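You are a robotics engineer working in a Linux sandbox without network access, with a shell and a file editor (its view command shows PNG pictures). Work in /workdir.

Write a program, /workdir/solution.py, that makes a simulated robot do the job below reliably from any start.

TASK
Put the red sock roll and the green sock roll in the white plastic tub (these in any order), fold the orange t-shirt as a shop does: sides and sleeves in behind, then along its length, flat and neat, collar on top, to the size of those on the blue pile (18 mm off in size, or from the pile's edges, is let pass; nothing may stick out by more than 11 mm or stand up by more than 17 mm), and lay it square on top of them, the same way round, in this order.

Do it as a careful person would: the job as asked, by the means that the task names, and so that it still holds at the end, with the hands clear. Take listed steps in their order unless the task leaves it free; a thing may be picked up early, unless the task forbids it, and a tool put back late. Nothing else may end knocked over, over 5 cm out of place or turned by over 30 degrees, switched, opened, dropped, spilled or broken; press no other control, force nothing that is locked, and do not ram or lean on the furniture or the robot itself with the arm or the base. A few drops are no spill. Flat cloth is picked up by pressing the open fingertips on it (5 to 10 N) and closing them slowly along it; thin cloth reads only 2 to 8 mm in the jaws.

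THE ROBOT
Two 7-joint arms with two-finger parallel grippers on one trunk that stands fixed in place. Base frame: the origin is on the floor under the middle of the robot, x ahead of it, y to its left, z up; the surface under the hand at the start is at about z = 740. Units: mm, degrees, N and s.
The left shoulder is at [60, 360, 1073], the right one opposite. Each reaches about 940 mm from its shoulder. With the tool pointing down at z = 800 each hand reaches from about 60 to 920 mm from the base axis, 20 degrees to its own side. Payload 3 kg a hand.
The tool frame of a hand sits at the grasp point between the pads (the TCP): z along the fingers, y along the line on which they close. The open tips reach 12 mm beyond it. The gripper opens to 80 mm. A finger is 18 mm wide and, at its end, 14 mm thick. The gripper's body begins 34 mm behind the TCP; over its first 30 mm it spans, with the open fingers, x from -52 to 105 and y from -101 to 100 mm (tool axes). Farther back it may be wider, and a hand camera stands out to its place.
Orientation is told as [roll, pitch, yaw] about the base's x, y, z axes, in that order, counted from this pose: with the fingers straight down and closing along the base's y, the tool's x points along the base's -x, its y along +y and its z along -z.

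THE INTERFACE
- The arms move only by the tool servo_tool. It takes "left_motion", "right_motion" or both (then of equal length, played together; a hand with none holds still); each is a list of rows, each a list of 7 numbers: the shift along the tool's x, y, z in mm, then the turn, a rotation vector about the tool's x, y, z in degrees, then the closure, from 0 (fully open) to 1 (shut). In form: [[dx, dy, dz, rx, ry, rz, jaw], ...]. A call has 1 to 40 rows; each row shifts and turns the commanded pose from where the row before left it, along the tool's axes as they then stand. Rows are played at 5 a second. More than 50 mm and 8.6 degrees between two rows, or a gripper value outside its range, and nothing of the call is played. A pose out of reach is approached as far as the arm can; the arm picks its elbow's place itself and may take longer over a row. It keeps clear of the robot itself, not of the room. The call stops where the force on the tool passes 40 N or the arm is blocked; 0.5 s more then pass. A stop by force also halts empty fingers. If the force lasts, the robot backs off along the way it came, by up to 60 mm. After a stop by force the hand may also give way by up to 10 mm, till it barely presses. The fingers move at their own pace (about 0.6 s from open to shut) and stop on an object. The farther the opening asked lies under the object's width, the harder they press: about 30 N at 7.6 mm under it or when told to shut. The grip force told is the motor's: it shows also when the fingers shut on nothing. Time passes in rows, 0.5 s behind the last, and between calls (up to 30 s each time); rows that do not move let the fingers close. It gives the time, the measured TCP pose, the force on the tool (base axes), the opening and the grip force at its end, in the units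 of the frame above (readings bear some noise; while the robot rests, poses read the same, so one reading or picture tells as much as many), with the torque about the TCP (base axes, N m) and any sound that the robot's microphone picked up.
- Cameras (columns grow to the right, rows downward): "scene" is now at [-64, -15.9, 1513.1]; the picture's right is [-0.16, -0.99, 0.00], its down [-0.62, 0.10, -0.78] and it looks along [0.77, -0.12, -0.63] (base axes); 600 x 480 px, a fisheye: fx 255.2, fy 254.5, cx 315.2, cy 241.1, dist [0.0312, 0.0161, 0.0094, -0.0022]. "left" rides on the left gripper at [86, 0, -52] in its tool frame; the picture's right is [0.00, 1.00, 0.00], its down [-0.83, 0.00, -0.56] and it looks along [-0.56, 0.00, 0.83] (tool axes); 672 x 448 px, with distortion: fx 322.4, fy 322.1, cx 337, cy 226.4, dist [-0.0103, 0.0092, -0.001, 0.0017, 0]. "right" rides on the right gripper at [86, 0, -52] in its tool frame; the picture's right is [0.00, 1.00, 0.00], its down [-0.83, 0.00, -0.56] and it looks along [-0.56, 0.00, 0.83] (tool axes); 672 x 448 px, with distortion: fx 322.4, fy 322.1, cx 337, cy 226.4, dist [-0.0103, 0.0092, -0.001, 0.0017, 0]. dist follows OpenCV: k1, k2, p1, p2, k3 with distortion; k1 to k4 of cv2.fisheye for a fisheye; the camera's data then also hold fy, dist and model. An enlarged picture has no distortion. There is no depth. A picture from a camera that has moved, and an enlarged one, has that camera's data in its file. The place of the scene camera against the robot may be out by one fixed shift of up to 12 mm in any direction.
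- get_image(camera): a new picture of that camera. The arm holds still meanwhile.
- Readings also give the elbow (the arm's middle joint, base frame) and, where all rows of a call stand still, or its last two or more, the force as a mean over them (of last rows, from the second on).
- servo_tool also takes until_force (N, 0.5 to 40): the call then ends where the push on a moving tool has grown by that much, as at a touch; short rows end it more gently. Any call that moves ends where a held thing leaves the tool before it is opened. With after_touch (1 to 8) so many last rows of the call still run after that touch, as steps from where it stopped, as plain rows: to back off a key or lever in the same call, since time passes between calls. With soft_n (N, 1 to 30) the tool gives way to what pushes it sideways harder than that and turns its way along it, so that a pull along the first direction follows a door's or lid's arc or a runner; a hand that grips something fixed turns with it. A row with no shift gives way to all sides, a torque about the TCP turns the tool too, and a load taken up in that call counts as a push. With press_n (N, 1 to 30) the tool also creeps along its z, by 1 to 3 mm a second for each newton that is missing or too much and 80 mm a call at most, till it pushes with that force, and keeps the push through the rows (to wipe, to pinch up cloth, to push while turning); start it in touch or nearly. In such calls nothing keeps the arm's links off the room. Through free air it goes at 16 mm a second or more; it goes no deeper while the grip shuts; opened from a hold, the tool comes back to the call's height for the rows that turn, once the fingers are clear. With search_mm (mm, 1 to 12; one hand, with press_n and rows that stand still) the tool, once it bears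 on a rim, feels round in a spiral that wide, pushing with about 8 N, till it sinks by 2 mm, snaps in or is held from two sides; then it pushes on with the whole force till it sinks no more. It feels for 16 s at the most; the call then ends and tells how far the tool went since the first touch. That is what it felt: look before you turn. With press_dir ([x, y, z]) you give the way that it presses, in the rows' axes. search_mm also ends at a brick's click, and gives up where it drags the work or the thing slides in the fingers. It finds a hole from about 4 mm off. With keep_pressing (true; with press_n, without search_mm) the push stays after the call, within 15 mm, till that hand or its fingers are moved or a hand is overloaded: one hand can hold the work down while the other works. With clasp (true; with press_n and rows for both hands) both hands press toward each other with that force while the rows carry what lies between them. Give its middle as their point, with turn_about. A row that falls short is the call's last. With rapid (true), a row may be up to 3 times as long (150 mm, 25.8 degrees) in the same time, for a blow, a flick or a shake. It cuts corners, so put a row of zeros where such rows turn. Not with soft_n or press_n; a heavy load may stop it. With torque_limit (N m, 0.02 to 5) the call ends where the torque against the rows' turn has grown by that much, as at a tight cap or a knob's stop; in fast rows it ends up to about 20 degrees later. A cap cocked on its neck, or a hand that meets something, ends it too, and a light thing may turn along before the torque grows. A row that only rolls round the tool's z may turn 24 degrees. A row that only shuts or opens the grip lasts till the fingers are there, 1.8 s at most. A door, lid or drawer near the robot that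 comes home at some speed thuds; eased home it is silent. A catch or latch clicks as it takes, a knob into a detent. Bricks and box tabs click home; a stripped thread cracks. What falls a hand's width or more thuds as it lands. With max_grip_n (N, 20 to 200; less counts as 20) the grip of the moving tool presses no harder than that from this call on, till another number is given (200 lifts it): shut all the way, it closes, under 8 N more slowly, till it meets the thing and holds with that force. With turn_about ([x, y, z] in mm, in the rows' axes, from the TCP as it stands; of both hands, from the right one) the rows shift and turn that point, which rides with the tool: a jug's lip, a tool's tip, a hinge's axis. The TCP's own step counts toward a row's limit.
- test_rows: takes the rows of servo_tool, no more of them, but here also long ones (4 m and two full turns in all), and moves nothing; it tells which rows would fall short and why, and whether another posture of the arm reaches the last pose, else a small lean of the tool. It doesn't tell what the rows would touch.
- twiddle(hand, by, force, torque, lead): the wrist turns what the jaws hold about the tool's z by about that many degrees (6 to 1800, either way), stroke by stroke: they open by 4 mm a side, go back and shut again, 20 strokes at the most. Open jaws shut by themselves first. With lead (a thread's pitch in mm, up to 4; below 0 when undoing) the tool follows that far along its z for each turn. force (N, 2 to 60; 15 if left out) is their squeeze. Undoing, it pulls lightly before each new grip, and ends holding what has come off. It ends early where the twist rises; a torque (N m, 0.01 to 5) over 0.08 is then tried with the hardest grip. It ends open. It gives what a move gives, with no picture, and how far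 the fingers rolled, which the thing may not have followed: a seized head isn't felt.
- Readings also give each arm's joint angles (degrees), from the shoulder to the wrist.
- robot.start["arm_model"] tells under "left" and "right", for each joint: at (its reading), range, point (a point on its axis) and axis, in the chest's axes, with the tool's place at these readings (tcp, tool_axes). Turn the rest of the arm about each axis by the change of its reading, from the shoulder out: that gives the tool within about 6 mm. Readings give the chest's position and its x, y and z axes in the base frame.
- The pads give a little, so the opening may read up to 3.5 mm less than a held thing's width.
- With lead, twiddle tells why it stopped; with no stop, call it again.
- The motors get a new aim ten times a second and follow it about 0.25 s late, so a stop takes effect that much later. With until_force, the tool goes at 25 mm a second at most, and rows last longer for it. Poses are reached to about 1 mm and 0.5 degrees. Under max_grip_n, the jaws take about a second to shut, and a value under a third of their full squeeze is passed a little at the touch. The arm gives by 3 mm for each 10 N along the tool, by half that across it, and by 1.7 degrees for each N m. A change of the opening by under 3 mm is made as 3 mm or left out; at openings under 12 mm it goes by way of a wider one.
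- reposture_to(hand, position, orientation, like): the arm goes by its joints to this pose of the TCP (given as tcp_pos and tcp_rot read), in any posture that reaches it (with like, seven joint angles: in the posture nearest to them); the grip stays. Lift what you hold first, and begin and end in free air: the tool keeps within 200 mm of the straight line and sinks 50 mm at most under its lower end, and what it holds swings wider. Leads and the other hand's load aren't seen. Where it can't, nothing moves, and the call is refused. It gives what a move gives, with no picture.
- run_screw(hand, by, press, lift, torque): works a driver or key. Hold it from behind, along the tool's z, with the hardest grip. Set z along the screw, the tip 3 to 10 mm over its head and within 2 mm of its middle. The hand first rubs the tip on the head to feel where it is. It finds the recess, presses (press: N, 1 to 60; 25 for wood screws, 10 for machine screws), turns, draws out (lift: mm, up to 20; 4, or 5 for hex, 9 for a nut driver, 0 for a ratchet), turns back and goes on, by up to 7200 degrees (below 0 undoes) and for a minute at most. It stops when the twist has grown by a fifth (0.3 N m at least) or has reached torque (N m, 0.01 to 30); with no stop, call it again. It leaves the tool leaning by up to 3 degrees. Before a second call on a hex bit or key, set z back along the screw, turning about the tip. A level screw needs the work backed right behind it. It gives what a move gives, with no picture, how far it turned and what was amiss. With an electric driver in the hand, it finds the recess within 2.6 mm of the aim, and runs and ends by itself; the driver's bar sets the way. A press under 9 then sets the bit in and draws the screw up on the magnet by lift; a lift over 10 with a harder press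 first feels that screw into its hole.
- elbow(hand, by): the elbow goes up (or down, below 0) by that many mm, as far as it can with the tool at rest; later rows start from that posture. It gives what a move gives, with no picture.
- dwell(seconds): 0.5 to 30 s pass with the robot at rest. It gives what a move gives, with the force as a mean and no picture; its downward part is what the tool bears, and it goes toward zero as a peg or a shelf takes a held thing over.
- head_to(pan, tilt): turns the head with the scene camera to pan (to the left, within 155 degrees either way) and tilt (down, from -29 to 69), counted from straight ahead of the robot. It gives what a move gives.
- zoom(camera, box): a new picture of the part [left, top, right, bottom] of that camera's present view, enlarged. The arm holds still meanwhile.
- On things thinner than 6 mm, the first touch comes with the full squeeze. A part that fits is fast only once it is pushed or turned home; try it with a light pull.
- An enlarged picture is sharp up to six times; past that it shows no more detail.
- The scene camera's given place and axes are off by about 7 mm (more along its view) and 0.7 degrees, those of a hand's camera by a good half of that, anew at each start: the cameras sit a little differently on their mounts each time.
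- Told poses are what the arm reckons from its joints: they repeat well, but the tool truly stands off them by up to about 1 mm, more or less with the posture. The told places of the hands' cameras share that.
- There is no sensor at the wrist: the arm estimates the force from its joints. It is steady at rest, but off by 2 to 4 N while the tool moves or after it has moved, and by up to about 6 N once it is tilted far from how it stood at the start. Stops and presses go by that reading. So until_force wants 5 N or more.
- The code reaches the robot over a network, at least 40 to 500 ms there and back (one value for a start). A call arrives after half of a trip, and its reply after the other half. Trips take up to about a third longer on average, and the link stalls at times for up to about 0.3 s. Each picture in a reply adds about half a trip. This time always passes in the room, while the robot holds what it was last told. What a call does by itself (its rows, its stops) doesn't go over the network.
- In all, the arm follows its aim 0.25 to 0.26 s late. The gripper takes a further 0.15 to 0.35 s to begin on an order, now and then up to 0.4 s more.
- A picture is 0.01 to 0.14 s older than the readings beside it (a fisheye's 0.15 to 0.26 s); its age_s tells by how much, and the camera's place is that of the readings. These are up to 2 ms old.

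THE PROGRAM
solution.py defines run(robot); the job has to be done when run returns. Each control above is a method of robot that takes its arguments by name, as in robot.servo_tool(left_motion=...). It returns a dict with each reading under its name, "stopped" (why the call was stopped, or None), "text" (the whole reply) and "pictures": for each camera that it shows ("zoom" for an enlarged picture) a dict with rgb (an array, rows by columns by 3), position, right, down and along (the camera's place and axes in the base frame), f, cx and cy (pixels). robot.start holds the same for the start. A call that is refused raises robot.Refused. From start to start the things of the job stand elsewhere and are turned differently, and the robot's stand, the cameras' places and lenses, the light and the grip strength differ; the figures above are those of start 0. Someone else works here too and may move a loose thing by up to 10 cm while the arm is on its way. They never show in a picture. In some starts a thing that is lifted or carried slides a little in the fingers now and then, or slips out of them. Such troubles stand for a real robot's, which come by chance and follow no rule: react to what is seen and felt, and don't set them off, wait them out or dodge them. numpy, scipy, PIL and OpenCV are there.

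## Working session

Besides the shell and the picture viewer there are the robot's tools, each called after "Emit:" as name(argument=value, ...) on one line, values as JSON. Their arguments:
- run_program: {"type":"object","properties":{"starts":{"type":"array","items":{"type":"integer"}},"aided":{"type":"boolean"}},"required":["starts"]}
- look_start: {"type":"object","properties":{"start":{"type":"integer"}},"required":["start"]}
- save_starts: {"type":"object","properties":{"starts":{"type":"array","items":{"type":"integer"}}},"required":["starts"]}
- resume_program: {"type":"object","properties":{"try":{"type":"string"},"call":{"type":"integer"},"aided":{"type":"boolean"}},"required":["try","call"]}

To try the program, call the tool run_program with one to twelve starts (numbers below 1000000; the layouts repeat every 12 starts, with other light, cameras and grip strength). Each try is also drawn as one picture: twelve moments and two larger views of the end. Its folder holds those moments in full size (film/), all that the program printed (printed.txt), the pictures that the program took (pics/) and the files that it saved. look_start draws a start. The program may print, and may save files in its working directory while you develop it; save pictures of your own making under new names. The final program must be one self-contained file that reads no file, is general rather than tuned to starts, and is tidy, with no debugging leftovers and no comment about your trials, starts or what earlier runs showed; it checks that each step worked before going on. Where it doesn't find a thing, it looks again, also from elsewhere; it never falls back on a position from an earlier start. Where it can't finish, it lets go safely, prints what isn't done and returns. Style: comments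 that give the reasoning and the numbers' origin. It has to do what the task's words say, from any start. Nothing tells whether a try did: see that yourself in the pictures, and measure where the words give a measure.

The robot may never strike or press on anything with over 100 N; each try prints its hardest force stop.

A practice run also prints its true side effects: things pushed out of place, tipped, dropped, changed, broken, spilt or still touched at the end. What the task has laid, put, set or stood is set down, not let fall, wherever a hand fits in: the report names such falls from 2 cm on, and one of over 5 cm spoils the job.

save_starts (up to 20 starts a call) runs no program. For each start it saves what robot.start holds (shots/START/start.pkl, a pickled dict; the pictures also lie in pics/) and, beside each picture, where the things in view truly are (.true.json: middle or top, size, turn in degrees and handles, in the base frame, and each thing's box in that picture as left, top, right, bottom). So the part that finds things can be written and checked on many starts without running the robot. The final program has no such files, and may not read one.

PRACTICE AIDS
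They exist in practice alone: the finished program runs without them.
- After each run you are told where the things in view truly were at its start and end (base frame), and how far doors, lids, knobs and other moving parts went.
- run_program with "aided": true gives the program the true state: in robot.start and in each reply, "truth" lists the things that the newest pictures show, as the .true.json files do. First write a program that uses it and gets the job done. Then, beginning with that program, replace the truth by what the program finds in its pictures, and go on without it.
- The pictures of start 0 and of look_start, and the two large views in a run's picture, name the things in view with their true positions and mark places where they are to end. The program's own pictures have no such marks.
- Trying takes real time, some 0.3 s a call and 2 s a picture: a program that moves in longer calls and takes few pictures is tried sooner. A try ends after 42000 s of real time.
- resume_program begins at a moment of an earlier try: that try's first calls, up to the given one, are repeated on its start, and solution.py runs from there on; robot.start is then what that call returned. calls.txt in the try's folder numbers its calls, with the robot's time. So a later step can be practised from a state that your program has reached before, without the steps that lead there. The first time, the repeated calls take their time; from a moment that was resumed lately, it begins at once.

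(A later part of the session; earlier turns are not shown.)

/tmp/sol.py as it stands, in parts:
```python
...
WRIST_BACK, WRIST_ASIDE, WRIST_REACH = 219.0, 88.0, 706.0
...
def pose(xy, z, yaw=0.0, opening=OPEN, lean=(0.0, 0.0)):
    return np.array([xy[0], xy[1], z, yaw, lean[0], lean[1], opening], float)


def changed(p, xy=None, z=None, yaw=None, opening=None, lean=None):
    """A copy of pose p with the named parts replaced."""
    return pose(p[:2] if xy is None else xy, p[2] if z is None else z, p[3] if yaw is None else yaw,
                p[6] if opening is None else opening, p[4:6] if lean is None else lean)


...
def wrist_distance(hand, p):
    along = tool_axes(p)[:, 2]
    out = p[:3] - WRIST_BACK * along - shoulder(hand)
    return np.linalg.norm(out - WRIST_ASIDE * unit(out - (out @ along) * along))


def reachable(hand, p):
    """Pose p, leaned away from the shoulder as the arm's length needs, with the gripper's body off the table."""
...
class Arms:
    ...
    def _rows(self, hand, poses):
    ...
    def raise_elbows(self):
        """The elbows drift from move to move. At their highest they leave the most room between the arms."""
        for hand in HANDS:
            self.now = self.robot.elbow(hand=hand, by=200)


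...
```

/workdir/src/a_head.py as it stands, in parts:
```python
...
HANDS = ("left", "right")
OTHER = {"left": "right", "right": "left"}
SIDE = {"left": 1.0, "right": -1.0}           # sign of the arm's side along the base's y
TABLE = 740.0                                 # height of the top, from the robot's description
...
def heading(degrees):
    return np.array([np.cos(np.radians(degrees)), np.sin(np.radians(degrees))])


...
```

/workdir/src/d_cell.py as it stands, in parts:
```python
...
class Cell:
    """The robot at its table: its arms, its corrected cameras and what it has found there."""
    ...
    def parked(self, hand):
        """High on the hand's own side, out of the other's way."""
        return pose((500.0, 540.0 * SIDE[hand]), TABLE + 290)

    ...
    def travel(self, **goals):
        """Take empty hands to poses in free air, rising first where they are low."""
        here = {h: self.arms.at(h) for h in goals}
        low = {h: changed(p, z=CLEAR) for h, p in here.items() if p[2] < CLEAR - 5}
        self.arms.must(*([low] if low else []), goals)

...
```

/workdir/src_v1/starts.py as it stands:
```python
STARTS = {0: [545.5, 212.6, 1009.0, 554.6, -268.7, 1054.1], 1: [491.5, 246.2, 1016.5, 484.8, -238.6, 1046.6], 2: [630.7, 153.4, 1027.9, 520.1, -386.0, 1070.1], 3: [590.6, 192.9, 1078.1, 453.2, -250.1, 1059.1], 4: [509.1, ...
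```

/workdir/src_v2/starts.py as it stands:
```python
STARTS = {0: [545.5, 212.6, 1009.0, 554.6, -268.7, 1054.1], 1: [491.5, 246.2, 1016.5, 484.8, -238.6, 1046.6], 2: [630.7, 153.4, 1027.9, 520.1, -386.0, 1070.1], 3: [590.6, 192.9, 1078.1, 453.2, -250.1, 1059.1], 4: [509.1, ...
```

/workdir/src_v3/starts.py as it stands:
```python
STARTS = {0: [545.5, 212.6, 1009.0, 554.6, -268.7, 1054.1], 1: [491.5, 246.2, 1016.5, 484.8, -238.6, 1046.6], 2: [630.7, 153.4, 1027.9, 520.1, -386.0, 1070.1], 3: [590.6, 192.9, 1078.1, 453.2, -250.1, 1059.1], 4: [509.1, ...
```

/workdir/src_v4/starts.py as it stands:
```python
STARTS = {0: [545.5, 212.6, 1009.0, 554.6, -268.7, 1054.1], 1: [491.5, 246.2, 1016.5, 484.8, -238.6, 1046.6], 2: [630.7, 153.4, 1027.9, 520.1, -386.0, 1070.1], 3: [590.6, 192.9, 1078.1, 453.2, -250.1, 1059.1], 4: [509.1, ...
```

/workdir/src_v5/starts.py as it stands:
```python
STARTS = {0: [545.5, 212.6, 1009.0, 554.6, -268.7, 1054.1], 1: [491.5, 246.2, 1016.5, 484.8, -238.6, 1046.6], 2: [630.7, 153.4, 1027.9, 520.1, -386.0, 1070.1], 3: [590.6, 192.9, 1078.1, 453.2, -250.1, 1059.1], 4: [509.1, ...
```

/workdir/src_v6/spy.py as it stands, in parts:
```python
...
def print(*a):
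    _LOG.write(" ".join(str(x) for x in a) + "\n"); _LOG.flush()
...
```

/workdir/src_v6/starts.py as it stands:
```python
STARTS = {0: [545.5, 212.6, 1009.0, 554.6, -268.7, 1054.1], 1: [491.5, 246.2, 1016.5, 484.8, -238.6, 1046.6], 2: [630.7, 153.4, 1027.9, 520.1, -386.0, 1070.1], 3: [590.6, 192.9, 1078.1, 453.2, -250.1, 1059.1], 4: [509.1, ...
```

```bash
cd /workdir && for s in 0 6; do echo "== $s"; sed -n '/^slide/,/^back1/p' runs/016_start$s/log.txt | grep -v "^far" | head -20 | cut -c1-420 ; done; cat kin.py
```

```text
== 0
slide [[ 668.8 -110. ] 93.1 232x208]
  #71 servo t=144.8(+4.1) w=466 10r  L[ 500  540 1042][0 1 0] w80.1 F[0 0 3] e[  85  366 1399] R[ 502 -539 1042][0 0 0] w79.5 F[ 0 -2 -1] e[  80 -380 1398] 
  #72 servo t=151.3(+6.5) w=487 22r  L[749  33 903][ -3  14 180] w29.1 F[-1 -1  0] e[ 336  291 1234] R[ 575 -229  901][  3 -20  -1] w30.3 F[ 0 -2 -1] e[ 190 -333 1372] 
  #73 elbow t=152.4(+1.1) w=491 left [749  33 903][ -3  14 180] e[ 328  275 1240] q[  12   45   20   81  -32   47 -135] left hand out of reach, approached as far as the arm can: row 1
  #74 elbow t=153.4(+1.0) w=494 right [ 575 -229  901][  3 -20  -1] e[ 190 -333 1371] q[ 11   9   2 144 -16   7  28] right hand out of reach, approached as far as the arm can: row 1
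  #75 servo t=154.6(+1.2) w=499 3r  L[748 -25 901][ -3  14 180] w29.1 F[ 0  1 -3] e[ 333  244 1210] R[ 575 -173  901][  3 -20  -1] w30.3 F[-1 -2  0] e[ 196 -316 1367] left hand out of reach, approached as far as the arm can: row 3 (row 3: the arm would meet the other arm; short by 23.0 mm and 0.0 degrees) right hand out of reach, approached as far as the arm can: row 3 (row 3: the arm would meet the other arm; short 
TROUBLE left a move was cut short: stopped in row 3 (left hand): the arm was blocked (arm near the other arm); the commanded pose is now the measured one
  #76 servo t=156.6(+2.0) w=504 3r  L[749 106 903][ -3  14 180] w29.1 F[1 2 0] e[ 320  311 1265] R[ 574 -303  901][  3 -20  -1] w30.3 F[ 0  0 -1] e[ 183 -354 1375] 
  #77 servo t=161.8(+5.2) w=518 22r  L[ 500  540 1041][0 0 0] w78.0 F[ 0 -1  0] e[  82  370 1399] R[ 500 -541 1042][0 0 0] w80.1 F[-1 -3  0] e[  82 -371 1399] 
  #78 servo t=168.4(+6.6) w=539 22r  L[574 261 902][  8 -20  -2] w29.1 F[ 0  2 -1] e[ 188  352 1373] R[747   2 901][ -8  13 179] w29.7 F[-1 -1  1] e[ 333 -279 1233] 
  #79 elbow t=169.3(+0.9) w=542 left [574 261 902][  8 -20  -2] e[ 188  352 1373] q[ -5   9  14 141 -47  17  52] left hand out of reach, approached as far as the arm can: row 1
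  #80 elbow t=170.5(+1.2) w=545 right [747   2 901][ -8  13 179] e[ 325 -263 1238] q[  16   46   15   82  -15   39 -144] right hand out of reach, approached as far as the arm can: row 1
  #81 servo t=173.1(+2.6) w=555 3r  L[574 176 901][  8 -20  -1] w29.1 F[-1  3 -1] e[ 203  330 1365] R[747  86 901][ -8  12 179] w29.7 F[-3  0  0] e[ 372 -283 1129] left hand out of reach, approached as far as the arm can: row 3 (row 3: the arm would meet the other arm; short by 12.0 mm and 0.0 degrees) right hand out of reach, approached as far as the arm can: row 3 (row 3: the arm would meet the other arm; short by 
TROUBLE right a move was cut short: stopped in row 3 (left hand): the arm was blocked (arm near the other arm); the commanded pose is now the measured one
  #82 servo t=175.1(+2.0) w=561 3r  L[574 304 901][  8 -20  -2] w29.1 F[-1  0 -2] e[ 185  362 1375] R[749 -45 903][ -8  13 179] w29.7 F[ 0 -2  1] e[ 370 -401 1166] 
  #83 servo t=180.4(+5.3) w=579 22r  L[ 499  540 1042][0 0 0] w78.0 F[-2  0 -2] e[  82  370 1399] R[ 500 -541 1042][0 0 0] w79.8 F[ 0 -2 -2] e[  36 -518 1358] 
  #84 servo t=184.6(+4.2) w=593 14r  R[703  36 865][-2 21 93] w79.8 F[ 0 -2  0] e[ 348 -215 1128] 
  #85 servo t=187.5(+2.9) w=602 7r  R[701  40 762][-3 20 92] w79.8 F[1 0 1] e[ 350 -209 1073] 
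  #86 servo t=191.2(+3.7) w=616 15r  R[ 744 -171  763][ 0 22 45] w79.8 F[2 2 6] e[ 383 -316 1088] 
  #87 servo t=192.1(+0.9) w=621 1r  R[ 751 -162  762][-1 20 45] w79.8 F[ 1 -1  0] e[ 383 -311 1085] 
== 6
slide [[655.  -59.4] 88.9 230x206]
  #77 servo t=168.9(+4.4) w=524 11r  L[ 500  540 1043][0 0 0] w80.0 F[ 0 -2  0] e[  86  359 1399] R[ 502 -539 1041][0 0 0] w79.5 F[0 1 0] e[  78 -389 1398] 
  #78 servo t=175.6(+6.7) w=544 22r  L[744  32 900][ -3  13 180] w29.0 F[-2  0  0] e[ 339  297 1230] R[ 578 -229  902][  3 -24   0] w29.0 F[0 0 0] e[ 191 -322 1370] 
  #79 elbow t=177.3(+1.7) w=549 left [744  32 900][ -3  13 180] e[ 313  248 1246] q[  22   44    6   82  -18   45 -142] left hand out of reach, approached as far as the arm can: row 1
  #80 elbow t=178.5(+1.2) w=553 right [ 578 -229  902][  3 -24   0] e[ 191 -322 1370] q[ 23  10 -11 145 -18   1  30] right hand out of reach, approached as far as the arm can: row 1
  #81 servo t=181.3(+2.8) w=562 3r  L[744 -86 901][ -3  13 179] w29.0 F[-2  1  0] e[ 356  236 1133] R[ 579 -120  901][  3 -24  -1] w29.0 F[ 1 -1  0] e[ 193 -272 1358] left hand out of reach, approached as far as the arm can: row 3 (row 3: the arm would meet the other arm; short by 11.0 mm and 0.0 degrees) right hand out of reach, approached as far as the arm can: row 3 (row 3: the arm would meet the other arm; short 
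TROUBLE left a move was cut short: out of reach
  #82 servo t=183.6(+2.3) w=569 3r  L[744  43 902][ -3  13 180] w29.0 F[-1 -1 -1] e[ 365  359 1190] R[ 579 -250  900][  3 -24  -1] w29.0 F[0 1 1] e[ 190 -327 1371] 
  #83 servo t=189.0(+5.4) w=587 22r  L[ 501  541 1042][0 0 0] w78.0 F[-1  0  0] e[  44  485 1374] R[ 500 -540 1042][0 0 0] w77.5 F[-1  1  1] e[  76 -385 1398] 
  #84 servo t=195.8(+6.8) w=609 22r  L[578 260 901][  8 -24  -2] w29.0 F[ 0  0 -1] e[ 175  275 1367] R[745   0 900][ -8  12 179] w29.5 F[-1  1  0] e[ 323 -260 1239] 
  #85 elbow t=197.0(+1.2) w=613 left [578 260 901][  8 -24  -2] e[ 175  275 1367] q[-116  -14  127  145  -20    5   35] left hand out of reach, approached as far as the arm can: row 1
  #86 elbow t=198.1(+1.1) w=617 right [745   0 900][ -8  12 179] e[ 323 -260 1239] q[  17   45   14   82  -12   40 -146] right hand out of reach, approached as far as the arm can: row 1
  #87 servo t=200.9(+2.8) w=626 3r  L[577 154 901][  8 -24  -2] w29.0 F[-1 -1  1] e[ 167  234 1355] R[744 131 902][ -8  12 179] w29.5 F[-1  1  1] e[ 353 -221 1112] left hand out of reach, approached as far as the arm can: row 3 (row 3: the arm would meet the other arm; short by 23.0 mm and 0.0 degrees)
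TROUBLE right a move was cut short: out of reach
  #88 servo t=202.4(+1.5) w=632 3r  L[578 284 901][  8 -24  -2] w29.0 F[-2 -2  0] e[ 177  285 1369] R[744   1 902][ -8  12 179] w29.5 F[0 1 1] e[ 371 -356 1174] 
  #89 servo t=207.7(+5.3) w=648 22r  L[ 499  539 1042][0 0 0] w78.0 F[0 0 0] e[  43  480 1376] R[ 502 -541 1043][0 0 0] w77.5 F[-2  2  0] e[  45 -484 1375] 
  #90 servo t=212.4(+4.7) w=662 19r  R[697  85 864][-8 16 88] w77.5 F[ 1  0 -1] e[ 273 -118 1127] 
  #91 servo t=214.7(+2.3) w=671 7r  R[698  85 763][-10  15  87] w77.5 F[-1  1 -1] e[ 278 -117 1076] 
  #92 servo t=218.5(+3.8) w=689 15r  R[ 712 -149  764][ 0 22 45] w80.0 F[0 3 4] e[ 321 -170 1121] 
  #93 servo t=219.6(+1.1) w=694 1r  R[ 720 -141  763][ 0 22 45] w80.0 F[-2  1  0] e[ 328 -177 1108] 
"""offline arm model for choosing poses"""
import pickle, numpy as np
from scipy.spatial.transform import Rotation as Rot
M = pickle.load(open('/workdir/shots/0/start.pkl','rb'))['arm_model']
DOWN = np.diag([-1.0, 1.0, -1.0])
def att(r=0,p=0,y=0): return Rot.from_euler('xyz',[r,p,y],degrees=True).as_matrix()@DOWN
def rod(a,t):
    K=np.array([[0,-a[2],a[1]],[a[2],0,-a[0]],[-a[1],a[0],0]]);return np.eye(3)+np.sin(t)*K+(1-np.cos(t))*K@K
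def fk(h,q):
    m=M[h];R=np.eye(3);t=np.array([0,0,1073.]);P=[];A=[]
    for i in range(7):
        a=np.array(m['axis'][i]);a/=np.linalg.norm(a);p=np.array(m['point'][i])
        P.append(R@p+t);A.append(R@a)
        S=rod(a,np.radians(q[i]-m['at'][i]));t=t+R@(p-S@p);R=R@S
    return R@np.array(m['tcp'])+t,R@np.array(m['tool_axes']).T,np.array(P),np.array(A)
def ik(h,p,R,q=None,it=60):
    m=M[h];q=np.array(m['at'] if q is None else q,float);lo,hi=np.array(m['range']).T
    home=np.array([0,10,0,115,0,65,q[6]])
    for k in range(it):
        x,S,P,A=fk(h,q);e=np.r_[(p-x)/300,Rot.from_matrix(R@S.T).as_rotvec()]
        J=np.vstack([np.cross(A,x-P).T/300,A.T]);Ji=J.T@np.linalg.inv(J@J.T+1e-3*np.eye(6))
        n=np.linalg.norm(e);e=e*min(1,0.4/(n+1e-9))
        d=np.degrees(Ji@e)
        if k<it-15: d+=(np.eye(7)-Ji@J)@(0.1*(home-q)*np.array([.2,0,1,0,.3,0,0])+np.maximum(0,lo+20-q)*.5-np.maximum(0,q-hi+20)*.5)
        q=np.clip(q+d,lo,hi)
    x,S,P,A=fk(h,q)
    return q,np.linalg.norm(p-x),np.degrees(np.linalg.norm(Rot.from_matrix(R@S.T).as_rotvec())),P
def show(h,p,rpy,q=None):
    R=att(*rpy) if len(np.shape(rpy))==1 else rpy
    q,e,a,P=ik(h,np.array(p,float),R,q)
    print(h,p,rpy if len(np.shape(rpy))==1 else '','q',np.round(q).astype(int),'err %.0f %.0f'%(e,a),'elbow',np.round(P[3]),'wrist',np.round(P[4]),'d %.0f'%np.linalg.norm(P[4]-P[0]))
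    return q
```

```bash
cd /workdir && cat > src/x12.py <<'E'

import itertools, re
def which(robot):
    return min(STARTS, key=lambda n: np.linalg.norm(np.array(STARTS[n]) - np.r_[robot.start["left_tcp_pos"], robot.start["right_tcp_pos"]]))

def run(robot):
    cell = Cell(robot); arms = cell.arms
    n = which(robot); far = HANDS[n % 2]; near = OTHER[far]; s = SIDE[far]
    for y in ((-132, -97, -30), (120, 240, 332))[n // 2]:
        cell.travel(**{h: cell.parked(h) for h in HANDS})
        arms.raise_elbows()
        cell.travel(**{far: pose((720, s * (y + 130)), TABLE + 150, -180 * s, 30), near: pose((578, s * (y - 150)), TABLE + 150, 0, 30, (15, 0))})
        arms.raise_elbows()
        for fr, more, nr, tilt in itertools.product((0, -20, -40), (0, 8), (0, 15), (12, 20, 28)):
            if y > 100 and fr == -40: fr = 20
            for t in range(41):
                f = pose((750, s * y), TABLE + 20, s * (fr - 180), 30, (t + more) * heading(s * fr))
                if wrist_distance(far, changed(f, lean=t * heading(s * fr))) <= WRIST_REACH: break
            def nearp(x, dy=0): return reachable(near, changed(pose((x, s * (y - dy)), TABLE + 60, s * nr, 30, tilt * heading(s * nr)))) - (0, 0, 40, 0, 0, 0, 0)
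            rows = {far + "_motion": arms._rows(far, [f, f, f]), near + "_motion": arms._rows(near, [nearp(545, 120), nearp(545), nearp(645)])}
            try: r = robot._r.test_rows(**rows); text = r["text"]
            except robot.Refused as e: text = "REFUSED %s" % e
            print("P", far, y, fr, t + more, nr, tilt, "|", " ".join(l for l in text.split("\n") if not l.startswith(("time", "left_", "right_", "chest", "head", "truth"))))
E
./build.sh src/starts.py src/x12.py
```

```text
(no output)
```

Emit:
run_program(starts=[0,1,2,3], aided=true)

```text
start 0: the program ran to its end; ended at 63 s after 127 calls; force stops 0; side effects: none; picture: runs/017_start0/film.png
truly, at the start (base frame, mm): red sock roll middle [627.0, -194.0, 762.0], turned -79.0 degrees; tub top [941.0, -318.0, 744.0], turned -84.0 degrees; green sock roll middle [760.0, -197.0, 762.0], turned -99.0 degrees; orange t-shirt middle [735.0, 362.0, 769.0], its own corners (two of the hem, then the upper outer ends) [[723.0, 277.0, 746.0], [768.0, 355.0, 758.0], [633.0, 356.0, 745.0], [806.0, 336.0, 745.0]], the middle of its top edge [659.0, 440.0, 747.0], 19% lying open; folded blue t-shirt middle [698.0, -389.0, 771.0], turned -75.0 degrees; grey laundry basket middle [733.0, 370.0, 770.0], turned -99.0 degrees; folded blue t-shirt middle [705.0, -393.0, 750.0], turned -77.0 degrees
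truly, at the end (base frame, mm): red sock roll middle [627.0, -194.0, 762.0], turned -79.0 degrees; tub top [941.0, -318.0, 744.0], turned -84.0 degrees; green sock roll middle [760.0, -197.0, 762.0], turned -99.0 degrees; orange t-shirt middle [735.0, 362.0, 769.0], its own corners (two of the hem, then the upper outer ends) [[723.0, 277.0, 746.0], [768.0, 355.0, 758.0], [633.0, 356.0, 745.0], [806.0, 336.0, 745.0]], the middle of its top edge [659.0, 440.0, 747.0], 19% lying open; folded blue t-shirt middle [698.0, -389.0, 771.0], turned -75.0 degrees; folded blue t-shirt middle [705.0, -393.0, 750.0], turned -77.0 degrees; grey laundry basket middle [733.0, 370.0, 770.0], turned -99.0 degrees; white plastic tub middle [941.0, -318.0, 762.0], turned -84.0 degrees

start 1: the program ran to its end; ended at 67 s after 127 calls; force stops 0; side effects: none; picture: runs/017_start1/film.png
truly, at the start (base frame, mm): red sock roll middle [669.0, -173.0, 762.0], turned -75.0 degrees; tub top [917.0, -275.0, 744.0], turned -90.0 degrees; green sock roll middle [767.0, -191.0, 762.0], turned -98.0 degrees; orange t-shirt middle [742.0, 318.0, 769.0], its own corners (two of the hem, then the upper outer ends) [[737.0, 233.0, 746.0], [774.0, 314.0, 758.0], [641.0, 304.0, 745.0], [814.0, 297.0, 745.0]], the middle of its top edge [660.0, 390.0, 747.0], 19% lying open; folded blue t-shirt middle [685.0, -374.0, 771.0], turned -83.0 degrees; grey laundry basket middle [739.0, 326.0, 770.0], turned -94.0 degrees; folded blue t-shirt middle [692.0, -378.0, 750.0], turned -86.0 degrees
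truly, at the end (base frame, mm): red sock roll middle [669.0, -173.0, 762.0], turned -75.0 degrees; tub top [917.0, -275.0, 744.0], turned -90.0 degrees; green sock roll middle [767.0, -191.0, 762.0], turned -98.0 degrees; orange t-shirt middle [742.0, 318.0, 769.0], its own corners (two of the hem, then the upper outer ends) [[737.0, 233.0, 746.0], [774.0, 314.0, 758.0], [641.0, 304.0, 745.0], [814.0, 297.0, 745.0]], the middle of its top edge [660.0, 390.0, 747.0], 19% lying open; grey laundry basket middle [739.0, 326.0, 770.0], turned -94.0 degrees; white plastic tub middle [917.0, -275.0, 762.0], turned -90.0 degrees; folded blue t-shirt middle [685.0, -374.0, 771.0], turned -83.0 degrees; folded blue t-shirt middle [692.0, -378.0, 750.0], turned -86.0 degrees

start 2: the program crashed; ended at 65 s after 91 calls; force stops 0; side effects: none; picture: runs/017_start2/film.png
truly, at the start (base frame, mm): red sock roll middle [624.0, -332.0, 762.0], turned -104.0 degrees; tub top [936.0, -455.0, 744.0], turned -86.0 degrees; green sock roll middle [750.0, -349.0, 762.0], turned -94.0 degrees; orange t-shirt middle [712.0, 191.0, 769.0], its own corners (two of the hem, then the upper outer ends) [[716.0, 105.0, 746.0], [744.0, 190.0, 758.0], [613.0, 165.0, 745.0], [785.0, 178.0, 745.0]], the middle of its top edge [622.0, 253.0, 747.0], 19% lying open; grey laundry basket middle [708.0, 198.0, 770.0], turned -88.0 degrees; folded blue t-shirt middle [683.0, -526.0, 771.0], turned -97.0 degrees; folded blue t-shirt middle [689.0, -532.0, 750.0], turned -100.0 degrees
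truly, at the end (base frame, mm): red sock roll middle [624.0, -332.0, 762.0], turned -104.0 degrees; orange t-shirt middle [712.0, 191.0, 769.0], its own corners (two of the hem, then the upper outer ends) [[716.0, 105.0, 746.0], [744.0, 190.0, 758.0], [613.0, 165.0, 745.0], [785.0, 178.0, 745.0]], the middle of its top edge [622.0, 253.0, 747.0], 19% lying open; grey laundry basket middle [708.0, 198.0, 770.0], turned -88.0 degrees
Traceback (most recent call last):
  File "solution.py", line 1340, in run
    _run(spy)
    ~~~~^^^^^
  File "solution.py", line 1277, in run
    rows = {far + "_motion": arms._rows(far, [f, f, f]), near + "_motion": arms._rows(near, [nearp(545, 120), nearp(545), nearp(645)])}
                                                                                                                          ~~~~~^^^^^
  File "solution.py", line 1276, in nearp
    def nearp(x, dy=0): return reachable(near, changed(pose((x, s * (y - dy)), TABLE + 60, s * nr, 30, tilt * heading(s * nr)))) - (0, 0, 40, 0, 0, 0, 0)
                               ~~~~~~~~~^^^^^^^^^^^^^^^^^^^^^^^^^^^^^^^^^^^^^^^^^^^^^^^^^^^^^^^^^^^^^^^^^^^^^^^^^^^^^^^^^^^^^^^^
  File "solution.py", line 131, in reachable
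    raise Trouble("the %s hand cannot reach %s" % (hand, np.round(p[:3])))
<run_path>.Trouble: the right hand cannot reach [645. 332. 800.]

start 3: the program crashed; ended at 51 s after 91 calls; force stops 0; side effects: none; picture: runs/017_start3/film.png
truly, at the start (base frame, mm): red sock roll middle [621.0, -221.0, 762.0], turned -62.0 degrees; tub top [927.0, -335.0, 744.0], turned -83.0 degrees; green sock roll middle [744.0, -229.0, 762.0], turned -93.0 degrees; orange t-shirt middle [711.0, 285.0, 769.0], its own corners (two of the hem, then the upper outer ends) [[713.0, 199.0, 746.0], [744.0, 283.0, 758.0], [612.0, 262.0, 745.0], [785.0, 270.0, 745.0]], the middle of its top edge [624.0, 350.0, 747.0], 19% lying open; grey laundry basket middle [708.0, 292.0, 770.0], turned -90.0 degrees; folded blue t-shirt middle [693.0, -427.0, 771.0], turned -89.0 degrees; folded blue t-shirt middle [699.0, -432.0, 750.0], turned -92.0 degrees
truly, at the end (base frame, mm): red sock roll middle [621.0, -221.0, 762.0], turned -62.0 degrees; tub top [927.0, -335.0, 744.0], turned -83.0 degrees; green sock roll middle [744.0, -229.0, 762.0], turned -93.0 degrees; orange t-shirt middle [711.0, 285.0, 769.0], its own corners (two of the hem, then the upper outer ends) [[713.0, 199.0, 746.0], [744.0, 283.0, 758.0], [612.0, 262.0, 745.0], [785.0, 270.0, 745.0]], the middle of its top edge [624.0, 350.0, 747.0], 19% lying open; folded blue t-shirt middle [693.0, -427.0, 771.0], turned -89.0 degrees; folded blue t-shirt middle [699.0, -432.0, 750.0], turned -92.0 degrees; white plastic tub middle [927.0, -335.0, 762.0], turned -83.0 degrees
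Traceback (most recent call last):
  File "solution.py", line 1340, in run
    _run(spy)
    ~~~~^^^^^
  File "solution.py", line 1277, in run
    rows = {far + "_motion": arms._rows(far, [f, f, f]), near + "_motion": arms._rows(near, [nearp(545, 120), nearp(545), nearp(645)])}
                                                                                                                          ~~~~~^^^^^
  File "solution.py", line 1276, in nearp
    def nearp(x, dy=0): return reachable(near, changed(pose((x, s * (y - dy)), TABLE + 60, s * nr, 30, tilt * heading(s * nr)))) - (0, 0, 40, 0, 0, 0, 0)
                               ~~~~~~~~~^^^^^^^^^^^^^^^^^^^^^^^^^^^^^^^^^^^^^^^^^^^^^^^^^^^^^^^^^^^^^^^^^^^^^^^^^^^^^^^^^^^^^^^^
  File "solution.py", line 131, in reachable
    raise Trouble("the %s hand cannot reach %s" % (hand, np.round(p[:3])))
<run_path>.Trouble: the left hand cannot reach [ 645. -332.  800.]
```

```bash
cd /workdir; grep -m3 "^P" runs/017_start0/log.txt | cut -c1-500; grep -m1 "^P left -97 -20" runs/017_start0/log.txt | cut -c1-500; grep -h "^P" runs/017_start[0-3]/log.txt | sed 's/.*|//; s/[0-9.]\+/N/g' | sort | uniq -c | sort -rn | head -8 | cut -c1-400
```

```text
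P left -132 0 25 0 12 | right hand would fall short: row 2, 3 (row 2: the arm would meet the other arm; short by 114.0 mm and 0.0 degrees; another posture of the arm reaches the last pose)
P left -132 0 25 0 20 | right hand would fall short: row 2, 3 (row 2: the arm would meet the other arm; short by 90.0 mm and 0.0 degrees; another posture of the arm reaches the last pose)
P left -132 0 25 0 28 | right hand would fall short: row 2, 3 (row 2: the arm would meet the other arm; short by 39.0 mm and 0.0 degrees; another posture of the arm reaches the last pose)
P left -97 -20 13 0 12 | right hand would fall short: row 2, 3 (row 2: the arm would meet the other arm; short by 36.0 mm and 0.0 degrees; another posture of the arm reaches the last pose)
    103  right hand would fall short: row N (row N: the arm would meet the other arm; short by N mm and N degrees; another posture of the arm reaches the last pose)
    102  left hand would fall short: row N (row N: the arm would meet the other arm; short by N mm and N degrees; another posture of the arm reaches the last pose)
     70  left hand would fall short: row N, N (row N: the arm would meet the other arm; short by N mm and N degrees; another posture of the arm reaches the last pose)
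     69  right hand would fall short: row N, N (row N: the arm would meet the other arm; short by N mm and N degrees; another posture of the arm reaches the last pose)
     16  every row is in reach
```

```bash
cd /workdir && cat > t_probe.py <<'E'
import re,glob,sys,collections
T=collections.OrderedDict()
for f in sorted(glob.glob('runs/%s_start*/log.txt'%sys.argv[1])):
    for l in open(f):
        if l.startswith('P '):
            k=l.split('|')[0].split()[1:]; m=re.search(r'row (\d): ([^;]*); short by ([\d.]+)',l)
            v='<105' if not m else '%d'%(105+float(m[3])) if m[1]=='3' else 'x%d'%float(m[3])
            T.setdefault(tuple(k[:4]),[]).append(v)
print('far y ridge lean | near ridge0 tilt 12 20 28 | ridge15 12 20 28')
for k,v in T.items(): print('%-6s%5s%4s%3s |'%k,' '.join('%5s'%x for x in v))
E
python3 t_probe.py 017
```

```text
far y ridge lean | near ridge0 tilt 12 20 28 | ridge15 12 20 28
left   -132   0 25 |  x114   x90   x39   x79   x45   x27
left   -132   0 33 |  x114  x106   x90   x95   x74   x44
left   -132 -20 20 |   x60   x25   200   x40   x15   192
left   -132 -20 28 |   x89   x75   x49   x61   x27    x6
left   -132 -40 20 |   x25   204   182   x16   194   167
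left   -132 -40 28 |   x64   x40   196   x30   199   177
left    -97   0 15 |   x62   x24   189   x54   x15   186
left    -97   0 23 |  x104   x75   x26   x61   x40   x16
left    -97 -20 13 |   x36   201   174   x30   195   171
left    -97 -20 21 |   x67   x26   202   x39   x15   191
left    -97 -40 13 |   x12   187   161    x5   183   155
left    -97 -40 21 |   x25   202   181   x16   193   167
left    -30   0  2 |   x14   181   142    x4   172   133
left    -30   0 10 |   x50   202   171   x41   198   169
left    -30 -20  2 |    x6   177   138   202   168   130
left    -30 -20 10 |   x35   194   164   x27   190   163
left    -30 -40  2 |   205   172   135   198   163   127
left    -30 -40 10 |   x14   181   155    x6   179   150
right  -132   0 25 |  x114   x90   x37   x79   x44   x27
right  -132   0 33 |  x111  x105   x89   x94   x72   x44
right  -132 -20 20 |   x64   x26   202   x39   x15   191
right  -132 -20 28 |   x89   x74   x49   x61   x27    x5
right  -132 -40 20 |   x25   204   182   x16   194   167
right  -132 -40 28 |   x65   x40   197   x30   198   178
right   -97   0 15 |   x64   x27   191   x55   x17   189
right   -97   0 23 |  x106   x77   x30   x66   x40   x19
right   -97 -20 13 |   x39   202   175   x32   198   174
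right   -97 -20 21 |   x71   x27   203   x39   x16   192
right   -97 -40 13 |   x15   188   163    x9   184   158
right   -97 -40 21 |   x26   204   183   x17   194   169
right   -30   0  2 |   x11   180   141   205   170   133
right   -30   0 10 |   x47   202   171   x40   198   169
right   -30 -20  2 |    x5   176   138   202   168   130
right   -30 -20 10 |   x34   193   164   x25   190   163
right   -30 -40  2 |   203   172   133   197   163   127
right   -30 -40 10 |   x12   181   155    x5   179   150
left    120   0  0 |   205   161  <105    x6   162   116
left    120   0  8 |   x65   193   160   x55   191   157
left    120 -20  0 |   205   161   116   205   161   117
left    120 -20  8 |   x50   186   149   x40   186   153
left    120  20  0 |   203   161  <105   205   161   114
left    120  20  8 |   x76   194   142   x66   197   157
left    240   0  0 |   167   119  <105   180   141  <105
left    240   0  8 |   x80   163   136   x70   174   141
left    240 -20  0 |   175   128  <105   184   145  <105
left    240 -20  8 |   x56   160   133   x46   170   133
left    240  20  0 |   161   111  <105   175   136  <105
left    240  20  8 |   x96   142   118   x84   172   143
right   120   0  0 |   205   161  <105    x5   162   116
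right   120   0  8 |   x64   191   153   x54   191   157
right   120 -20  0 |   x10   161   114   205   161   119
right   120 -20  8 |   x48   186   147   x39   184   153
right   120  20  0 |   205   161  <105   x10   162   114
right   120  20  8 |   x74   194   143   x64   197   155
right   240   0  0 |   173   124  <105   184   144  <105
right   240   0  8 |   x84   164   135   x73   177   141
right   240 -20  0 |   179   133  <105   187   148  <105
right   240 -20  8 |   x61   164   133   x53   172   135
right   240  20  0 |   164   113  <105   180   140  <105
right   240  20  8 |   x98   161   133   x86   174   142
```

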